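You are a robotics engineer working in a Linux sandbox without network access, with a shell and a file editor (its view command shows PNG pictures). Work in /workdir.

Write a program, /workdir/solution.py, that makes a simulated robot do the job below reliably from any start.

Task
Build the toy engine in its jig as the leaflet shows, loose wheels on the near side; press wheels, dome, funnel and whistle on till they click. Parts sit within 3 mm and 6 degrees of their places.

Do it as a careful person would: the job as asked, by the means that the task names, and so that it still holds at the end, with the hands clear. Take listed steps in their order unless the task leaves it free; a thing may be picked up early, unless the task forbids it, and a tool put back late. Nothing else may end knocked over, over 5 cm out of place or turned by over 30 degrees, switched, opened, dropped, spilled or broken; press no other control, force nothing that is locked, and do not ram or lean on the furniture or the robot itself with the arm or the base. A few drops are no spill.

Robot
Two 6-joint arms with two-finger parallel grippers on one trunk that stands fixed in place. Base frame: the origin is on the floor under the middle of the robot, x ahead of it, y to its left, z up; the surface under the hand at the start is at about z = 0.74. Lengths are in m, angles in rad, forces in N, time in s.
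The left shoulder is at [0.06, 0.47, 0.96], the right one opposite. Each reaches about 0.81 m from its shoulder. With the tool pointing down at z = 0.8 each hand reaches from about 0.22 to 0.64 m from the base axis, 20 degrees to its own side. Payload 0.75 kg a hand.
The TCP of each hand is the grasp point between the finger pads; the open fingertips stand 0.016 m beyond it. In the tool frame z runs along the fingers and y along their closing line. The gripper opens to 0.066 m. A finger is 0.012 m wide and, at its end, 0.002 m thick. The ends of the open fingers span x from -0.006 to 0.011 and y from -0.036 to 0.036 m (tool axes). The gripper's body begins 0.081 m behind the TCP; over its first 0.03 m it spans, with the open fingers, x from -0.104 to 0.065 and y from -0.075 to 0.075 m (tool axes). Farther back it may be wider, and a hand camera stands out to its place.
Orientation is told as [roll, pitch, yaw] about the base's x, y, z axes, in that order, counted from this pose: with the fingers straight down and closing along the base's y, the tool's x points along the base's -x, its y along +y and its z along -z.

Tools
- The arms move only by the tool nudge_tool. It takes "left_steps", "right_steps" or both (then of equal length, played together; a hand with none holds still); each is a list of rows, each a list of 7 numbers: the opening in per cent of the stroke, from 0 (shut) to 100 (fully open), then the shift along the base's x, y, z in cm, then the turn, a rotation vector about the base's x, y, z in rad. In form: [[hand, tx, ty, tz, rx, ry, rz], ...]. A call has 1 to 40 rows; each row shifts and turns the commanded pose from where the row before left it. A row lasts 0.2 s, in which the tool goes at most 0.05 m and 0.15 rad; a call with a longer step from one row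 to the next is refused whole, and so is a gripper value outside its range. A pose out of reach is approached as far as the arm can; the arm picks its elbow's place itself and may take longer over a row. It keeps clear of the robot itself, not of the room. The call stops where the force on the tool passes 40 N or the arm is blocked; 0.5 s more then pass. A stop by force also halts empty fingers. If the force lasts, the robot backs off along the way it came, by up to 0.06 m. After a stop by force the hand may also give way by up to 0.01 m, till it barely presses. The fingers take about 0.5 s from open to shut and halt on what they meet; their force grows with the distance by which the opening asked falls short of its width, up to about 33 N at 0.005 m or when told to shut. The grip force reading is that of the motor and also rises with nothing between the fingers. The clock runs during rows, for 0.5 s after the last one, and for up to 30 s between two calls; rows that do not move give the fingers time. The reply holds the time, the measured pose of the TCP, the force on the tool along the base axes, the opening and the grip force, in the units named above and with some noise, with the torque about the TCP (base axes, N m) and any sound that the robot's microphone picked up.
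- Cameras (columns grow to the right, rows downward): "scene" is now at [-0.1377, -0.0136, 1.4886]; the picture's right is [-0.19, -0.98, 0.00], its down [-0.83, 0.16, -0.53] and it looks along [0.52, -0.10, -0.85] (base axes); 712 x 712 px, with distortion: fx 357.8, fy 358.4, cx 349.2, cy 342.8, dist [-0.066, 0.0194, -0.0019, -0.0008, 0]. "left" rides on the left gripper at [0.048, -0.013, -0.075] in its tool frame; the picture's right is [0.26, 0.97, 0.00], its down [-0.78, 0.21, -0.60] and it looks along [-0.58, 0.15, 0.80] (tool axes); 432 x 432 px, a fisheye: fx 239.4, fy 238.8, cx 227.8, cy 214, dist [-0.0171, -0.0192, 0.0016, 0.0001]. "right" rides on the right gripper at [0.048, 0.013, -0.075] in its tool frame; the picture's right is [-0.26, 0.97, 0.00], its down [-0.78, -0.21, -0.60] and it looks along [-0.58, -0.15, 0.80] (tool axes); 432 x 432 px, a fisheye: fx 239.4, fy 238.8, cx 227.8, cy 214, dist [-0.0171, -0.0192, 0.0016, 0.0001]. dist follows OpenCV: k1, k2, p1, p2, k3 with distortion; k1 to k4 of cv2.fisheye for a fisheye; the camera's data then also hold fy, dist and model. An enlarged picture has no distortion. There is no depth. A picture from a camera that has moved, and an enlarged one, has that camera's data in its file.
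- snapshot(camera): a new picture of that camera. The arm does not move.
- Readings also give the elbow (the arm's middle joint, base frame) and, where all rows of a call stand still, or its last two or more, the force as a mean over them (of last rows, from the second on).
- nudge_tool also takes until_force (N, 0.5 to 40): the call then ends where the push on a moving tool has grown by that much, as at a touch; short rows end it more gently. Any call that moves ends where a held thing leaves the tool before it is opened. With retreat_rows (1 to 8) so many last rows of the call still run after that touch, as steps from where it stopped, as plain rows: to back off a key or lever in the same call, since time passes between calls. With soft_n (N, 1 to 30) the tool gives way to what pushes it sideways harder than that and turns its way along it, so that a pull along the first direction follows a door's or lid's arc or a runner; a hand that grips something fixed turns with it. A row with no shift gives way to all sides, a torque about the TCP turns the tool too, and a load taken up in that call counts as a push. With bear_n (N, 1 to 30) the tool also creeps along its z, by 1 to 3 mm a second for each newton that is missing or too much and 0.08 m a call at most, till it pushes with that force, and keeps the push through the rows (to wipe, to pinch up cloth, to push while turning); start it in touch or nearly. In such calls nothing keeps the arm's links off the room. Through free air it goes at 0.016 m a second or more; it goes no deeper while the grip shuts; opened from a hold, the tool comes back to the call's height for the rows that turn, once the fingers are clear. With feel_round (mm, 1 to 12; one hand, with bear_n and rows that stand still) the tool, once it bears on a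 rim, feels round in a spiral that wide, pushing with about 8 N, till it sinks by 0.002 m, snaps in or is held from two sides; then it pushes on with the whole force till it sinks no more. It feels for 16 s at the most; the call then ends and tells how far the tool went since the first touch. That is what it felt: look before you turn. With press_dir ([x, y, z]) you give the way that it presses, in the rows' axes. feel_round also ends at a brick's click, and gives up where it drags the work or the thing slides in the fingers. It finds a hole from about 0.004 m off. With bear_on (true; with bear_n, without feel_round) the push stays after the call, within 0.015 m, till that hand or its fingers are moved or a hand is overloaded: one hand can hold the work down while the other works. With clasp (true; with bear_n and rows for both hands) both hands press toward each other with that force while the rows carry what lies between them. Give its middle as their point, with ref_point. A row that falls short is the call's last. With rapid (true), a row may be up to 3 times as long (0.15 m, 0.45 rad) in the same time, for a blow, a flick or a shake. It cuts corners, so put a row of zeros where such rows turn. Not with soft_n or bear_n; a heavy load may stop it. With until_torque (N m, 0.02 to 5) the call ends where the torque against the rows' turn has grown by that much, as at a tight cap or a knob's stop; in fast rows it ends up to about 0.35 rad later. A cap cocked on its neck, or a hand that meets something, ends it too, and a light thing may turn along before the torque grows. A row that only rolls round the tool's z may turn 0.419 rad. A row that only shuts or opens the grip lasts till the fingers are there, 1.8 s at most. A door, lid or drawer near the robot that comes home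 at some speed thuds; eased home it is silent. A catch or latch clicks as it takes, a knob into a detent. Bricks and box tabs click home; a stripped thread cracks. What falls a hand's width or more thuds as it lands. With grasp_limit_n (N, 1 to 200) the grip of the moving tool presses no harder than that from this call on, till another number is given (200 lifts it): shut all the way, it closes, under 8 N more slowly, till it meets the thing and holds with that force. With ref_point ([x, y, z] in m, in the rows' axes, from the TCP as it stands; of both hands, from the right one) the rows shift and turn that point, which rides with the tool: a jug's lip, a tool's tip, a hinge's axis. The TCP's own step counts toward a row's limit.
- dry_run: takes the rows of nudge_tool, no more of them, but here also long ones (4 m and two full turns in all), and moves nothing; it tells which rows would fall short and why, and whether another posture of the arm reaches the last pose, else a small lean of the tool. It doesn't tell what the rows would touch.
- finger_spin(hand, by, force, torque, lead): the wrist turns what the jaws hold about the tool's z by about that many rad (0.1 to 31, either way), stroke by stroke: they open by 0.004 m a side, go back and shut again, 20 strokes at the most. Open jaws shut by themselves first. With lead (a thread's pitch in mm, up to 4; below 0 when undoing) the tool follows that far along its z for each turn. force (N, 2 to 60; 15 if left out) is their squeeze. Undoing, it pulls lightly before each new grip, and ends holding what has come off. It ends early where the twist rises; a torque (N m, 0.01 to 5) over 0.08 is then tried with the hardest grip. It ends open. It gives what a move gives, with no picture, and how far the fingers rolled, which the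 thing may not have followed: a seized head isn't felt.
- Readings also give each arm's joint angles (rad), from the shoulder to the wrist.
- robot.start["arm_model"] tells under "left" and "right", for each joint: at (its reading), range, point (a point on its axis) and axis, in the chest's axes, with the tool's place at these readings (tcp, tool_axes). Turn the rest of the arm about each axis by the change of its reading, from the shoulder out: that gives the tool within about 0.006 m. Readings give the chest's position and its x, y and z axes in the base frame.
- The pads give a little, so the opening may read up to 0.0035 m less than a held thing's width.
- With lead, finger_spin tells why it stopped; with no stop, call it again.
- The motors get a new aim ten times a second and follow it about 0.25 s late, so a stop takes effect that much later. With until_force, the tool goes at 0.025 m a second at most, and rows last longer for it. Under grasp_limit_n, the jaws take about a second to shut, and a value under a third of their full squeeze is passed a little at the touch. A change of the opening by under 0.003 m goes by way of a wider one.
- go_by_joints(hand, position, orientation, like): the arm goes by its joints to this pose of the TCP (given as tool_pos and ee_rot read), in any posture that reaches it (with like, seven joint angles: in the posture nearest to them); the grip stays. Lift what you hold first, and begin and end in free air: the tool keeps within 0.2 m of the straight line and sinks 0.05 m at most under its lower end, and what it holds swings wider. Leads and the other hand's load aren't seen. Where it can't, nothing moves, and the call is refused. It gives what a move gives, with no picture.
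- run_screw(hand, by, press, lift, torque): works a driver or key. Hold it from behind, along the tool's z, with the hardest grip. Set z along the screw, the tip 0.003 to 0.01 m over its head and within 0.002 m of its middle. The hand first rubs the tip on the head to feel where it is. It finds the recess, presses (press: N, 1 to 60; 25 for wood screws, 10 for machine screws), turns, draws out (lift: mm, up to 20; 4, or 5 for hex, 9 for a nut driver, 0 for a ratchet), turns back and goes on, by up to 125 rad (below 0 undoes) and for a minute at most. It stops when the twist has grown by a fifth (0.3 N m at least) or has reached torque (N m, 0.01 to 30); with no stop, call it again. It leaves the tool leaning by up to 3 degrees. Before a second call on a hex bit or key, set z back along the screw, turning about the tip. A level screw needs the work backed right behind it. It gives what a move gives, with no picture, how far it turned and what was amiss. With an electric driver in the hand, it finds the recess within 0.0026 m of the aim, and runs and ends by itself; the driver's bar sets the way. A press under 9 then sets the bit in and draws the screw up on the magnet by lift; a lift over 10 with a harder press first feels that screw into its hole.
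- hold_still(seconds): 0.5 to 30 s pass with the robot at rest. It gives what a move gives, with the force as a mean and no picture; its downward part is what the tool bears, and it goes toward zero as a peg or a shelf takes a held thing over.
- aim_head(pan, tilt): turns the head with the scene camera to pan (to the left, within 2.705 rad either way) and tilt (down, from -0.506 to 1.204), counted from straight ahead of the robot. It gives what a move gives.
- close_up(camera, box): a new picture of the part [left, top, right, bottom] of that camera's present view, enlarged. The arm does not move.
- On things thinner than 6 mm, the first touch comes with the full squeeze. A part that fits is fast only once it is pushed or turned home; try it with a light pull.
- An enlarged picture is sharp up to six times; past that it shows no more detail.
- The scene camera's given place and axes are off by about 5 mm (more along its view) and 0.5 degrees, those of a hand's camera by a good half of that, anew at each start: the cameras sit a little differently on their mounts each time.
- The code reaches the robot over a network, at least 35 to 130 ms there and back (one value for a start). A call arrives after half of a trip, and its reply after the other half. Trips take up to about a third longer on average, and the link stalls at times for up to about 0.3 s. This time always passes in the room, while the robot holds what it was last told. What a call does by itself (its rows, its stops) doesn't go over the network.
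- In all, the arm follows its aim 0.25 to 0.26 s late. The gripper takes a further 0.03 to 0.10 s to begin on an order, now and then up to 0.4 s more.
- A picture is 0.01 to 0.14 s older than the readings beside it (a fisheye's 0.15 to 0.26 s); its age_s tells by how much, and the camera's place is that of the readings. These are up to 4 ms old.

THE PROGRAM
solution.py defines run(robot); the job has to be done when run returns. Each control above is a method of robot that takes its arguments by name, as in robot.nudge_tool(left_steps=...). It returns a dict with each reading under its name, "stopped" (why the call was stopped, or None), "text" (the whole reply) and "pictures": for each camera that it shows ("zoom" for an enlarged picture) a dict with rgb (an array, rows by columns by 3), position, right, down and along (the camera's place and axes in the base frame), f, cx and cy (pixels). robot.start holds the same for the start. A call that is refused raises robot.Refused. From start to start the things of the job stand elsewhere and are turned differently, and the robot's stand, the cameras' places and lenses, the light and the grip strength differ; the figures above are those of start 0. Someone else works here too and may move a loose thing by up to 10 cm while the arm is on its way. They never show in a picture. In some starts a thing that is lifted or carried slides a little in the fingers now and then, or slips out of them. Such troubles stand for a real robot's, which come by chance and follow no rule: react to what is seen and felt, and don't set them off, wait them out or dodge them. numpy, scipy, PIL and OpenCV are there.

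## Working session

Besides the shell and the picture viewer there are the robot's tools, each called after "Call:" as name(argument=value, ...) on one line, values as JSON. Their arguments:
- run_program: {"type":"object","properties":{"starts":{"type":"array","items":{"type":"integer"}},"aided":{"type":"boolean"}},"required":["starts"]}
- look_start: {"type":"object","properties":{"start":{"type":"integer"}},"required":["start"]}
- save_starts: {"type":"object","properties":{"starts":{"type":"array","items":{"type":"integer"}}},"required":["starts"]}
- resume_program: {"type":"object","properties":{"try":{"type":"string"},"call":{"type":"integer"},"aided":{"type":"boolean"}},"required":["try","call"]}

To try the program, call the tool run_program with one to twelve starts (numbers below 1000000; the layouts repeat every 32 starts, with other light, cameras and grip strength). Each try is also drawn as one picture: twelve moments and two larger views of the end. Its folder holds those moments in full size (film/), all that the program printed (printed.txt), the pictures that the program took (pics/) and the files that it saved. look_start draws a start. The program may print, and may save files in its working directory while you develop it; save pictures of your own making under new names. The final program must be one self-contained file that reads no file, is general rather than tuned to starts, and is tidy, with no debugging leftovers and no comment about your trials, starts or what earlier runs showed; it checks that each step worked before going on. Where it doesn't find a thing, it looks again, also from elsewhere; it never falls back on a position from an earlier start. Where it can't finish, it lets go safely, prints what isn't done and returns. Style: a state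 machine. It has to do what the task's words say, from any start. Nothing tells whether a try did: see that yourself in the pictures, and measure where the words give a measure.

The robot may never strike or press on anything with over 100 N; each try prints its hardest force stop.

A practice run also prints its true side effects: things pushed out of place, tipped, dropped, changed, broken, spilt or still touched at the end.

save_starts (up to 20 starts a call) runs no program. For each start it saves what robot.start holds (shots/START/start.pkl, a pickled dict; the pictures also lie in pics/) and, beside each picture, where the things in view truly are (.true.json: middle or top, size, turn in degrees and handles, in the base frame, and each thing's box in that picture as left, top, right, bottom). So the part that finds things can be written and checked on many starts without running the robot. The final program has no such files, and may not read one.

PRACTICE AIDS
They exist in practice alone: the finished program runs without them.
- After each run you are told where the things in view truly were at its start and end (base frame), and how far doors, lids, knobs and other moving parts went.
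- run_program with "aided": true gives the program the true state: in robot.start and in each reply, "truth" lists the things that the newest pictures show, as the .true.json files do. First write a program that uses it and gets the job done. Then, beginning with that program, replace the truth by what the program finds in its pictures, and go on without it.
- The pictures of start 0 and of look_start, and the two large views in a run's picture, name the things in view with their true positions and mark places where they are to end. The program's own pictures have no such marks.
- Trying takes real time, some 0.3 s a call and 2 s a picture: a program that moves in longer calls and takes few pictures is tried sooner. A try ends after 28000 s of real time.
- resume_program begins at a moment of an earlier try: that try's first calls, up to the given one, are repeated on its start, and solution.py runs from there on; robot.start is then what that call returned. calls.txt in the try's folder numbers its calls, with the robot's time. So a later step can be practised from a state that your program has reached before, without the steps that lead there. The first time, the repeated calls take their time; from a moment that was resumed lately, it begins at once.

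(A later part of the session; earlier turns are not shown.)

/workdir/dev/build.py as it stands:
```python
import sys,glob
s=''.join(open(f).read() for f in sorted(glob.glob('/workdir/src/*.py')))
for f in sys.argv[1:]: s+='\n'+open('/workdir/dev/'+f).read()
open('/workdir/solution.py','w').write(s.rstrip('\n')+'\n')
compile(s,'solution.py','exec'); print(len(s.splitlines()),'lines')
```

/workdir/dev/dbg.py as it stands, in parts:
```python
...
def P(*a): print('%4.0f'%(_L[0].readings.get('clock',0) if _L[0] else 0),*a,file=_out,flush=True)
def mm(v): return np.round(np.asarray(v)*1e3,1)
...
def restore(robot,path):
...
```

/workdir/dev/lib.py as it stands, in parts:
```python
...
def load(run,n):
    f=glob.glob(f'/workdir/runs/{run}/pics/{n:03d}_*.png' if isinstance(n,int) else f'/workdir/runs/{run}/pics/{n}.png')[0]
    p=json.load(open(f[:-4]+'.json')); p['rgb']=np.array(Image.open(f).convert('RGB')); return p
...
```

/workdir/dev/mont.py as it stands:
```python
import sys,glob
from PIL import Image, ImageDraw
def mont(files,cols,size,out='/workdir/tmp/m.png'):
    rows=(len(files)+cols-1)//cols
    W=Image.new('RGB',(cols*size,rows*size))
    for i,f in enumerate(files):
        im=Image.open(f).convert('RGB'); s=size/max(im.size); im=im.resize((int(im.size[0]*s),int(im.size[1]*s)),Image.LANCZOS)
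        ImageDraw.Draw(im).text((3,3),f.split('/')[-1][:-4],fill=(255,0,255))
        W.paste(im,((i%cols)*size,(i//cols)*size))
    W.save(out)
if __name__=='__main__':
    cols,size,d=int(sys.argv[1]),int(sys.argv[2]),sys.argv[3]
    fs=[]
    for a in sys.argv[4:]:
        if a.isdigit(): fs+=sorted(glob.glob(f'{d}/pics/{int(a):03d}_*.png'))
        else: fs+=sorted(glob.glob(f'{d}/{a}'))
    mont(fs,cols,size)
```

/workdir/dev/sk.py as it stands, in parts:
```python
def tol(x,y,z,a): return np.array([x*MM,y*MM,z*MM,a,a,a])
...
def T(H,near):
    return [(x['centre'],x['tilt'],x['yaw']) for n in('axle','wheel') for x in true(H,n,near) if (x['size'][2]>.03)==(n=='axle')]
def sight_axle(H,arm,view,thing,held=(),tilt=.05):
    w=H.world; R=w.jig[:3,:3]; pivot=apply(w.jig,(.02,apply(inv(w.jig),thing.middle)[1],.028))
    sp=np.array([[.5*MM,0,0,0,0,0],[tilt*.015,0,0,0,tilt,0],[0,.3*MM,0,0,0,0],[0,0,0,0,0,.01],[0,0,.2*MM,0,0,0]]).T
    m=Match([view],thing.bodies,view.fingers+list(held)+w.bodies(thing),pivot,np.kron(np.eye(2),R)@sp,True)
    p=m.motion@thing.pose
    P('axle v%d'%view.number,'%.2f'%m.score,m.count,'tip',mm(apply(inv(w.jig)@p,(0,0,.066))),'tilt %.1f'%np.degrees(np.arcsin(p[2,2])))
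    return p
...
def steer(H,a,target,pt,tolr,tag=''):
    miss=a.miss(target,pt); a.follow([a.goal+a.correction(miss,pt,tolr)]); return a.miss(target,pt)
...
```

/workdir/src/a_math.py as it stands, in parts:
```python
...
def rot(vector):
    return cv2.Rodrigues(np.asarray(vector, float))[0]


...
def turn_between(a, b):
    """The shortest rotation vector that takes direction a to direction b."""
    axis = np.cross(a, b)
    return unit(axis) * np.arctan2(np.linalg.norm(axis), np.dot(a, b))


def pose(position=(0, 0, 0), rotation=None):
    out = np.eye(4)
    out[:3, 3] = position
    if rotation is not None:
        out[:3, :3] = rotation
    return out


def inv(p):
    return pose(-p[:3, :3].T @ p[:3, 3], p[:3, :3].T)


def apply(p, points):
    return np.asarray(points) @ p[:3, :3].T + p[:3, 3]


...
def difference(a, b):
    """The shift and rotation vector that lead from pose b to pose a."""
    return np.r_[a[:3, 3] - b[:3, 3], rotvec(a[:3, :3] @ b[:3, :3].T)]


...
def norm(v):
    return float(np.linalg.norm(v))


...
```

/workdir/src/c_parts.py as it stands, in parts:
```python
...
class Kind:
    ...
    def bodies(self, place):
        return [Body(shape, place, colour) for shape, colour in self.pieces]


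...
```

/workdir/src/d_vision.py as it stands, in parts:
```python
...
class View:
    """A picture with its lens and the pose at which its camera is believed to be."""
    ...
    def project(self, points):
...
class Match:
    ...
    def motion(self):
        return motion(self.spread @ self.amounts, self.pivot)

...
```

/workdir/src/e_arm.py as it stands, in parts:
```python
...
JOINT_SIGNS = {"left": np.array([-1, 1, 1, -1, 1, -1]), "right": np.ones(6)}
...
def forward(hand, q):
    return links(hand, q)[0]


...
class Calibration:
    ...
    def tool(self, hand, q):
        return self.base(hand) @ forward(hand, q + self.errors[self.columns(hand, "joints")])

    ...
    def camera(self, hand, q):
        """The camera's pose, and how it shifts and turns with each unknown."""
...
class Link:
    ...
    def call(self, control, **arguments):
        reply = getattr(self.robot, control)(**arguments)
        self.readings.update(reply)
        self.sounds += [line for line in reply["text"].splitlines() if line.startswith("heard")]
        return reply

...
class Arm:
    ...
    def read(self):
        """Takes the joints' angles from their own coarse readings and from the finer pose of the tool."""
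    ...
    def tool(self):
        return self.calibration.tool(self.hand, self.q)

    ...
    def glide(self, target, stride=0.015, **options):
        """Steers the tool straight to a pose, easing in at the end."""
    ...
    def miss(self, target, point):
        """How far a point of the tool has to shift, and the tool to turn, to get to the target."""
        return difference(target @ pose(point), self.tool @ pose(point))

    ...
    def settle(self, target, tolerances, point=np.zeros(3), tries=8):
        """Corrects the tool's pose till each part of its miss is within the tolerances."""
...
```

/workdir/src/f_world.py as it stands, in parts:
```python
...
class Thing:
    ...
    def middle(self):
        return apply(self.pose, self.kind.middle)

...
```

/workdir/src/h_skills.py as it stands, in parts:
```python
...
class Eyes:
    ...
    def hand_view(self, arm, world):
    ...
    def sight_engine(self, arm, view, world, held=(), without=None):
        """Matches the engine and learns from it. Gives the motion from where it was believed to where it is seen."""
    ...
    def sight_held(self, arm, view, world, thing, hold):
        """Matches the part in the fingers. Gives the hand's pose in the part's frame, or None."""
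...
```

```bash
cd /workdir && cat > tmp/t.py <<'E'
exec(open('/workdir/dev/lib.py').read())
np.set_printoptions(precision=1,suppress=True,linewidth=200)
log=pickle.load(open('runs/019_start5/log.pkl','rb'))
for i in list(range(22,40))+list(range(118,144)):
    t,g,q,aim,raw,pos=log[i]; r=raw[[0,1,3,4,5,6]]*JOINT_SIGNS['left']
    print(t[1:],'raw-aim',(r-aim)*1e3,'fused-raw',(q-r)*1e3,'pos-aim',(pos-forward('left',aim)[:3,3])*1e3)
E
python3 tmp/t.py
```

```text
(0, -1) raw-aim [ 4.1 23.2  7.2 -3.3  1.3 -2.8] fused-raw [-0.7  0.1  0.3 -0.4  0.  -0.1] pos-aim [ -0.2   6.9 -13.3]
(0, -1) raw-aim [ 1.7 23.2  7.2 -3.3  1.3 -2.8] fused-raw [ 0.1  0.3 -0.3 -0.1 -0.3 -0.2] pos-aim [ -0.7   6.1 -13.3]
(1, 1) raw-aim [ 1.7  4.2  7.2 -9.3  1.3 -0.8] fused-raw [-0.3 -0.8 -0.4  0.5  0.2  0.1] pos-aim [-0.7  4.2 -4. ]
(1, 1) raw-aim [ 1.7  5.6  7.2 -7.3  1.3 -0.8] fused-raw [-0.2  0.7 -0.3  0.3 -0.7  0.2] pos-aim [-0.6  4.2 -5.4]
(1, 1) raw-aim [ 0.7  6.   7.1 -5.3  1.3 -0.8] fused-raw [ 0.  -0.1 -0.6  0.  -0.  -0.1] pos-aim [-0.8  3.8 -4.9]
(1, 1) raw-aim [ 0.7  4.4  9.1 -2.3  1.3 -7.8] fused-raw [-0.6  0.5 -0.   0.3 -0.4  0. ] pos-aim [-1.   4.  -4.7]
(1, 1) raw-aim [ 0.7  2.8 11.1 -2.3  1.3 -7.8] fused-raw [-0.5  0.3 -1.   0.4 -0.6 -0.1] pos-aim [-0.9  4.  -4.1]
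(1, 1) raw-aim [ 0.7  4.2 11.1  1.7 -0.7 -8.8] fused-raw [-0.2 -0.6 -0.5 -0.1  0.2 -0.4] pos-aim [-0.8  3.9 -4.2]
(1, 1) raw-aim [  0.7   2.6  11.1 -10.3   1.3   1.2] fused-raw [-0.6  0.1 -0.7  0.5 -0.6  0.1] pos-aim [-1.6  4.8 -4.8]
(1, 1) raw-aim [  0.7   7.    9.1 -10.3   1.3   3.2] fused-raw [-0.6 -0.2  0.2 -0.1 -0.2 -0.1] pos-aim [-1.8  5.3 -6.4]
(1, 1) raw-aim [  0.7   5.4   9.1 -10.3   1.3   3.2] fused-raw [-0.6 -0.2  0.2 -0.1 -0.2 -0.1] pos-aim [-1.7  5.1 -5.7]
(1, 1) raw-aim [  0.7   4.8   9.1 -10.3   1.3   3.2] fused-raw [-0.4 -0.4 -0.2 -0.1 -0.1 -0.2] pos-aim [-1.5  4.9 -5.2]
(1, 1) raw-aim [ 0.7  3.2  9.1 -9.3  1.3 -2.8] fused-raw [-0.4  0.6 -0.2  0.4 -0.4  0.1] pos-aim [-1.4  4.5 -4.8]
(1, 1) raw-aim [ 0.7  5.6  9.1 -3.3  1.3 -3.8] fused-raw [-0.9  0.3  0.4 -0.6 -0.  -0.4] pos-aim [-1.4  4.5 -5.4]
(1, -1) raw-aim [ 0.7 31.7  9.1 -3.3  2.3 -3.8] fused-raw [-0.7  0.2  0.6 -0.3  0.1 -0.2] pos-aim [ -2.2   8.3 -17.6]
(1, -1) raw-aim [ 0.7 33.3  9.1 -3.3  2.3 -3.8] fused-raw [-0.8 -0.3  0.5 -0.3  0.3 -0.4] pos-aim [ -2.2   8.4 -18.1]
(1, -1) raw-aim [ 0.7 34.9  9.1 -3.3  2.3 -3.8] fused-raw [-0.7 -0.3  0.  -0.1  0.2 -0.3] pos-aim [ -2.2   8.4 -18.8]
(1, -1) raw-aim [ 0.7 34.5  9.1 -7.3  4.3  1.2] fused-raw [-0.6  0.2 -0.5 -0.  -0.3 -0.2] pos-aim [ -2.2   8.8 -19.1]
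(4, -1) raw-aim [-1.3 16.2  9.2 -5.3  4.7  1.2] fused-raw [-0.2  0.1  0.  -0.3  0.  -0.3] pos-aim [ -2.1   5.8 -10.4]
(4, -1) raw-aim [-1.3 16.2  9.2 -5.3  6.3  1.2] fused-raw [-0.2 -0.   0.  -0.3  0.1 -0.3] pos-aim [ -1.9   6.1 -10.2]
(5, 1) raw-aim [ -1.3  16.2   8.2 -10.3   2.3   4.6] fused-raw [-0.1 -0.2  0.4 -0.2  0.6 -0.1] pos-aim [ -2.4   5.9 -10.8]
(5, 1) raw-aim [ -1.3  16.2   8.2 -10.3   2.3   3. ] fused-raw [-0.1 -0.2  0.4  0.1  0.3  0. ] pos-aim [ -2.4   5.8 -10.8]
(5, 1) raw-aim [ -1.3  16.2   8.2 -10.3   2.3   3.4] fused-raw [-0.1 -0.4  0.2 -0.3  0.1 -0.2] pos-aim [ -2.4   5.7 -10.7]
(5, 1) raw-aim [ -1.3  16.2   8.2 -10.3   2.3   1.8] fused-raw [-0.1 -0.5 -0.1 -0.5  0.3 -0.3] pos-aim [ -2.4   5.6 -10.6]
(5, 1) raw-aim [ -1.3  16.2   8.2 -10.3   0.3   3.2] fused-raw [ 0.5 -0.5 -0.7  0.3  0.  -0. ] pos-aim [ -2.1   5.1 -10.6]
(5, 1) raw-aim [-1.3 16.2  8.2 -9.3  0.3  3.6] fused-raw [ 0.4 -0.5 -0.7  0.  -0.1 -0.3] pos-aim [ -2.1   5.  -10.5]
(5, 1) raw-aim [-1.3 16.2  8.2 -9.3  0.3  2. ] fused-raw [ 0.6 -0.5 -0.8  0.1 -0.1 -0.3] pos-aim [ -2.    5.  -10.5]
(5, 1) raw-aim [-1.3 16.2  8.2 -9.3  0.3  0.4] fused-raw [ 0.5 -0.5 -1.   0.3  0.1 -0.3] pos-aim [ -2.    4.9 -10.4]
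(5, 1) raw-aim [-1.3 16.2  8.2 -9.3  0.3 -1.2] fused-raw [ 0.5 -0.5 -1.   0.3  0.1 -0.3] pos-aim [ -2.    4.9 -10.4]
(5, 1) raw-aim [-1.3 16.2  8.2 -9.3  0.3 -2.8] fused-raw [ 0.5 -0.6 -0.8  0.3  0.2 -0.3] pos-aim [ -2.    5.  -10.4]
(5, 1) raw-aim [-1.3 16.2  8.2 -7.3  0.3 -4.4] fused-raw [ 0.5 -0.7 -0.7  0.2 -0.  -0.3] pos-aim [ -1.9   4.8 -10.2]
(5, 1) raw-aim [-1.3 16.2  8.2 -7.3  0.3 -6. ] fused-raw [ 0.5 -0.6 -0.8  0.   0.2 -0.3] pos-aim [ -1.9   4.8 -10.2]
(5, -1) raw-aim [-1.3 16.2  8.2 -7.3  2.3  2.6] fused-raw [ 0.4 -1.3  0.2 -0.2  0.9 -0.3] pos-aim [-1.9  5.6 -9.8]
(5, -1) raw-aim [-1.3 16.2  8.2 -7.3  4.3  4.2] fused-raw [ 0.1 -1.   0.1  0.   0.2 -0.1] pos-aim [-1.9  5.7 -9.8]
(5, -1) raw-aim [-1.3 16.2  8.2 -9.3  2.3  5.8] fused-raw [ 0.2 -1.3  0.1  0.1  0.4 -0.1] pos-aim [ -2.1   5.6 -10. ]
(5, -1) raw-aim [-1.3 16.2  8.2 -9.3  2.3  7.4] fused-raw [ 0.2 -1.2 -0.1  0.2  0.3 -0.1] pos-aim [ -2.1   5.5 -10. ]
(5, -1) raw-aim [-1.3 16.2  8.2 -9.3  2.3  9. ] fused-raw [ 0.2 -1.4 -0.1  0.2  0.4 -0.1] pos-aim [-2.1  5.5 -9.9]
(5, -1) raw-aim [-1.3 16.2  8.2 -9.3  2.3 10.6] fused-raw [ 0.2 -1.4 -0.2 -0.1  0.6 -0.2] pos-aim [-2.1  5.5 -9.9]
(5, -1) raw-aim [-1.3 16.2  8.2 -9.3  2.3 12.2] fused-raw [ 0.1 -1.3 -0.4 -0.   0.5 -0.2] pos-aim [-2.1  5.4 -9.9]
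(5, -1) raw-aim [-1.3 16.2  8.2 -9.3  2.3 13.8] fused-raw [ 0.2 -1.4 -0.3  0.1  0.3 -0.2] pos-aim [-2.1  5.4 -9.9]
(5, -1) raw-aim [-1.3 14.2  9.2 -3.3  0.3 -0.6] fused-raw [ 0.5  0.2  1.6 -0.5  0.8 -0.1] pos-aim [ -1.9   5.7 -10. ]
(5, -1) raw-aim [-1.3 14.2  9.2 -9.3  0.3  8. ] fused-raw [ 0.3  0.3  0.9 -0.4  0.5 -0.1] pos-aim [ -2.4   5.9 -10.6]
(5, -1) raw-aim [ -1.3  14.2   9.2 -10.3   0.3   9.6] fused-raw [ 0.3  0.1  0.6 -0.1  0.4  0.1] pos-aim [ -2.4   5.8 -10.5]
(5, -1) raw-aim [-1.3 14.2  9.2 -3.3  0.3 -2.8] fused-raw [ 0.5  0.4  0.6 -0.3  0.4 -0.1] pos-aim [-1.8  5.2 -9.9]
```

```bash
cd /workdir && cat >> dev/sk.py <<'E'
def peek(H,a,point,r=.013):
    v=View(H.link.call('snapshot',camera=a.hand)['pictures'][a.hand]); v.pose=a.calibration.camera(a.hand,a.q)[0]
    u,w=v.project(point); h=int(v.focal[0]*r/norm(point-v.eye)); return H.link.call('close_up',camera=a.hand,box=[int(u)-h,int(w)-h,int(u)+h,int(w)+h])
def prelook(H,a,thing,ax,seat,hold,tilt=.03):
    world,eyes=H.world,H.eyes
    a.glide(pose(-X*.025+Z*.015+Y*.036)@seat@hold)
    view=eyes.hand_view(a,world); new=eyes.sight_held(a,view,world,thing,hold); P('held',view.number,mm(difference(inv(new),inv(hold)))); hold=new
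    held=thing.kind.bodies(a.tool@inv(hold)); fix=eyes.sight_engine(a,view,world,held,thing); ax.pose=sight_axle(H,a,view,ax,held,tilt); return hold
def TT(H,ax): return [x[:2] for x in T(H,ax.middle) if abs(x[0][1]-ax.middle[1]+.013)<.02]
def enter(H,a,ax,seat,hold,depth,peeks=False):
    d=ax.pose[:3,2]; tip=apply(ax.pose,(0,0,.066)); s=np.sign(seat[:3,2]@d); inner=Z*(0 if s>0 else .012)
    R=rot(turn_between(seat[:3,2]*s,d))@seat[:3,:3]; mouth=pose(tip-R@inner,R); pt=apply(inv(hold),inner)
    at=lambda h: pose(d*h)@mouth@hold
    a.glide(at(.013)); a.settle(at(.009),tol(2,1,1,.015),pt,4)
    h=.009; log=[]
    for n in range(22):
        m=steer(H,a,at(h-.002),pt,tol(.6,.2,.2,.005)); m=a.miss(at(0),pt); h=-m[:3]@d; lat=m[:3]+d*h
        if h<.004: log.append('%.1f:%s'%(h*1e3,mm(lat[1:])))
        if peeks and h<.004: peek(H,a,apply(a.tool@inv(hold),Z*.006))
        if h<-depth: break
    H.link.call('snapshot',camera='left'); t=TT(H,ax); e=round(39-1e3*(t[0][0][0]-t[1][0][0])) if len(t)==2 else None
    P('ENTER',*log,'ang',mm(m[4:]),t,'e',e)
    return e,at
E
cat > dev/e14.py <<'E'
def run(robot):
    link,arms,eyes,world,H,m=restore(robot,'/workdir/runs/017_start5/s_wheel.pkl'); a=arms['left']
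    thing=world.things[m['wheel']]; hold=m['hold']; first=True
    for ax in sorted([t for t in world.things if t.fitted],key=lambda t:t.middle[1]):
        y=apply(inv(world.jig),ax.middle)[1]; seat=pose(Y*y)@m['seat']
        ax.pose=motion(np.array([.0005,0,0,0,.05,0]),apply(world.jig,(.02,0,.028)))@ax.pose
        for k in range(5):
            hold=prelook(H,a,thing,ax,seat,hold)
            e,at=enter(H,a,ax,seat,hold,.003,first); first=False
            a.glide(at(.013),.003)
            if not e or e<2: break
E
python3 dev/build.py dbg.py sk.py e14.py
```

```text
1666 lines
```

Call:
resume_program(try="017_start5", call=154, aided=true)

```text
start 5: the program ran to its end; ended at 366 s after 139 calls; force stops 0; side effects: en wheel2 is still touched; picture: runs/020_start5/film.png
truly, at the start (base frame, m): wheeled axle middle [0.278, 0.414, 0.773], turned -28.0 degrees; walnut keeper middle [0.596, 0.196, 0.749], turned 84.0 degrees; wheeled axle middle [0.232, 0.303, 0.773], turned -97.0 degrees; walnut keeper middle [0.347, 0.292, 0.749], turned 25.0 degrees; wheeled axle middle [0.498, 0.184, 0.773], turned 42.0 degrees; walnut keeper middle [0.247, 0.163, 0.749], turned -153.0 degrees; yellow buffer beam middle [0.595, 0.28, 0.75], turned 6.0 degrees; yellow buffer beam middle [0.255, 0.096, 0.75], turned -30.0 degrees; walnut footplate middle [0.34, 0.071, 0.745], turned -83.0 degrees; green boiler middle [0.58, -0.105, 0.762], turned -90.0 degrees; black smokebox middle [0.313, -0.252, 0.762], turned -66.0 degrees; blue cab middle [0.429, -0.333, 0.773], turned -97.0 degrees; white cab roof middle [0.565, 0.077, 0.745], turned 39.0 degrees; loose red wheel middle [0.422, 0.281, 0.746], turned -44.0 degrees; loose red wheel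 middle [0.397, 0.362, 0.746], turned 59.0 degrees; loose red wheel middle [0.257, 0.495, 0.746], turned 179.0 degrees
truly, at the end (base frame, m): wheeled axle middle [0.492, 0.102, 0.773], turned -11.0 degrees; walnut keeper middle [0.596, 0.196, 0.749], turned 84.0 degrees; wheeled axle middle [0.494, 0.049, 0.773], turned -57.0 degrees; walnut keeper middle [0.347, 0.292, 0.749], turned 25.0 degrees; wheeled axle middle [0.495, 0.001, 0.773], turned -10.0 degrees; walnut keeper middle [0.247, 0.163, 0.749], turned -153.0 degrees; yellow buffer beam middle [0.595, 0.28, 0.75], turned 6.0 degrees; yellow buffer beam middle [0.255, 0.096, 0.75], turned -30.0 degrees; walnut footplate middle [0.34, 0.071, 0.745], turned -83.0 degrees; green boiler middle [0.58, -0.105, 0.762], turned -90.0 degrees; black smokebox middle [0.313, -0.252, 0.762], turned -66.0 degrees; blue cab middle [0.429, -0.333, 0.773], turned -97.0 degrees; white cab roof middle [0.565, 0.077, 0.745], turned 39.0 degrees; loose red wheel middle [0.422, 0.281, 0.746], turned -44.0 degrees; loose red wheel middle [0.378, 0.102, 0.78], turned 88.0 degrees; loose red wheel middle [0.257, 0.495, 0.746], turned 179.0 degrees
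```

```bash
cd /workdir && cut -c1-250 runs/020_start5/o.txt; tail -5 runs/020_start5/printed.txt; python3 - <<'E'
import glob,sys
sys.path.insert(0,'dev')
from mont import mont
z=sorted(glob.glob('runs/020_start5/pics/*_zoom.png'))
mont(z[7:],5,250)
E
```

```text
 246 held 23 [ 1.5  0.2  1.3 -9.2  2.4 -3.5]
 246 axle v23 0.72 65 tip [-33.7 -53.   34.9] tilt 2.1
 255 ENTER 3.2:[-1.6  1. ] 0.4:[-0.5 -0.9] -0.9:[ 1.  -0.8] -3.4:[-0.1 -0.6] ang [ 2.4 -4.2] [([0.43, -0.003, 0.774], 87), ([0.394, -0.004, 0.775], 89)] e 3
 260 held 24 [-0.  -0.   0.1  1.1  3.  -2.1]
 260 axle v24 0.34 51 tip [-31.5 -52.4  39.1] tilt 6.6
 268 ENTER 2.6:[ 0.3 -0.5] 1.1:[-1.6  1.4] -0.6:[-0.8  1.3] -3.2:[-0.8  0.1] ang [ 7.4 -5.4] [([0.396, -0.002, 0.779], 85)] e None
 273 held 25 [-0.   0.  -0.  -0.6 -2.5 -1.2]
 273 axle v25 0.71 73 tip [-33.2  -0.4  36.1] tilt 3.3
 282 ENTER 2.5:[0.5 0.3] -0.2:[-0.8 -0.2] -2.1:[-1.3 -0.8] -3.9:[1.1 0.3] ang [0.2 0.3] [([0.43, 0.049, 0.774], 87), ([0.396, 0.048, 0.775], 87)] e 5
 286 held 26 [ 0.  -0.   0.  -2.1  3.2  2.7]
 286 axle v26 0.78 47 tip [-31.6  -0.4  39.6] tilt 7.1
 295 ENTER 2.9:[ 0.7 -0.2] 0.3:[-0.8 -0.2] -1.0:[ 0.  -0.6] -2.9:[-0.9  0.8] -4.6:[0.6 0.6] ang [6.1 2.1] [([0.431, 0.049, 0.775], 83), ([0.397, 0.048, 0.779], 84)] e 5
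 300 held 27 [-0.  -0.  -0.   2.5 -4.  -0.4]
 300 axle v27 0.84 40 tip [-31.2   0.6  40.3] tilt 8.1
 308 ENTER 2.0:[-0.2  0.6] -0.2:[ 0.7 -0.4] -2.1:[0.2 0.3] -3.2:[ 1.  -0.1] ang [ 2.2 -0.2] [([0.431, 0.049, 0.776], 82), ([0.396, 0.049, 0.781], 83)] e 4
 313 held 28 [ 0.   0.  -0.   0.7 -0.5 -2.6]
 313 axle v28 0.84 36 tip [-31.7   0.9  39.5] tilt 7.2
 322 ENTER 3.9:[-0.1  0.2] 2.6:[-0.5  0.1] 1.3:[ 0.1 -0.1] -1.0:[0.6 0.5] -2.9:[0.  0.1] -4.5:[1.1 0.3] ang [3.3 5.4] [([0.431, 0.049, 0.775], 83), ([0.397, 0.049, 0.779], 84)] e 5
 327 held 29 [-0.  -0.   0.1  3.1  1.6  0.3]
 327 axle v29 0.45 33 tip [-31.3   1.3  40.3] tilt 8.2
 338 ENTER 2.8:[-0.7 -0.2] 1.7:[-0.4 -0. ] 0.6:[ 0.2 -0.2] -1.4:[-0.9 -0.1] -4.3:[0.3 0.5] ang [1.8 5.8] [([0.397, 0.05, 0.78], 83)] e None
 343 held 30 [ 0.   0.   0.1  2.1  1.9 -4.6]
 343 axle v30 0.86 41 tip [-31.7  52.   38.9] tilt 6.4
 352 ENTER 2.3:[-0.5  0.3] 0.9:[-1.1  0.2] -1.7:[0.7 0.5] -2.8:[0.  0.3] -5.4:[0.2 0.1] ang [1.6 5.1] [([0.435, 0.101, 0.775], 83), ([0.398, 0.101, 0.779], 85)] e 2
 357 held 31 [ 0.  -0.  -0.   2.1 -0.7  1.6]
 357 axle v31 0.45 35 tip [-31.4  52.4  39.5] tilt 7.0
 364 ENTER 3.7:[-0.4  0.2] 2.7:[-0.6  0.1] -0.5:[1.9 0.1] -3.1:[0.3 0.4] ang [-2.9 -3. ] [([0.396, 0.101, 0.779], 84)] e NoneTraceback (most recent call last):
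    fh = fp.fileno()
         ^^^^^^^^^
AttributeError: '_idat' object has no attribute 'fileno'

During handling of the above exception, another exception occurred:

Traceback (most recent call last):
  File "<stdin>", line 5, in <module>
  File "/workdir/dev/mont.py", line 10, in mont
    W.save(out)
    ~~~~~~^^^^^
ValueError: cannot write empty image
```

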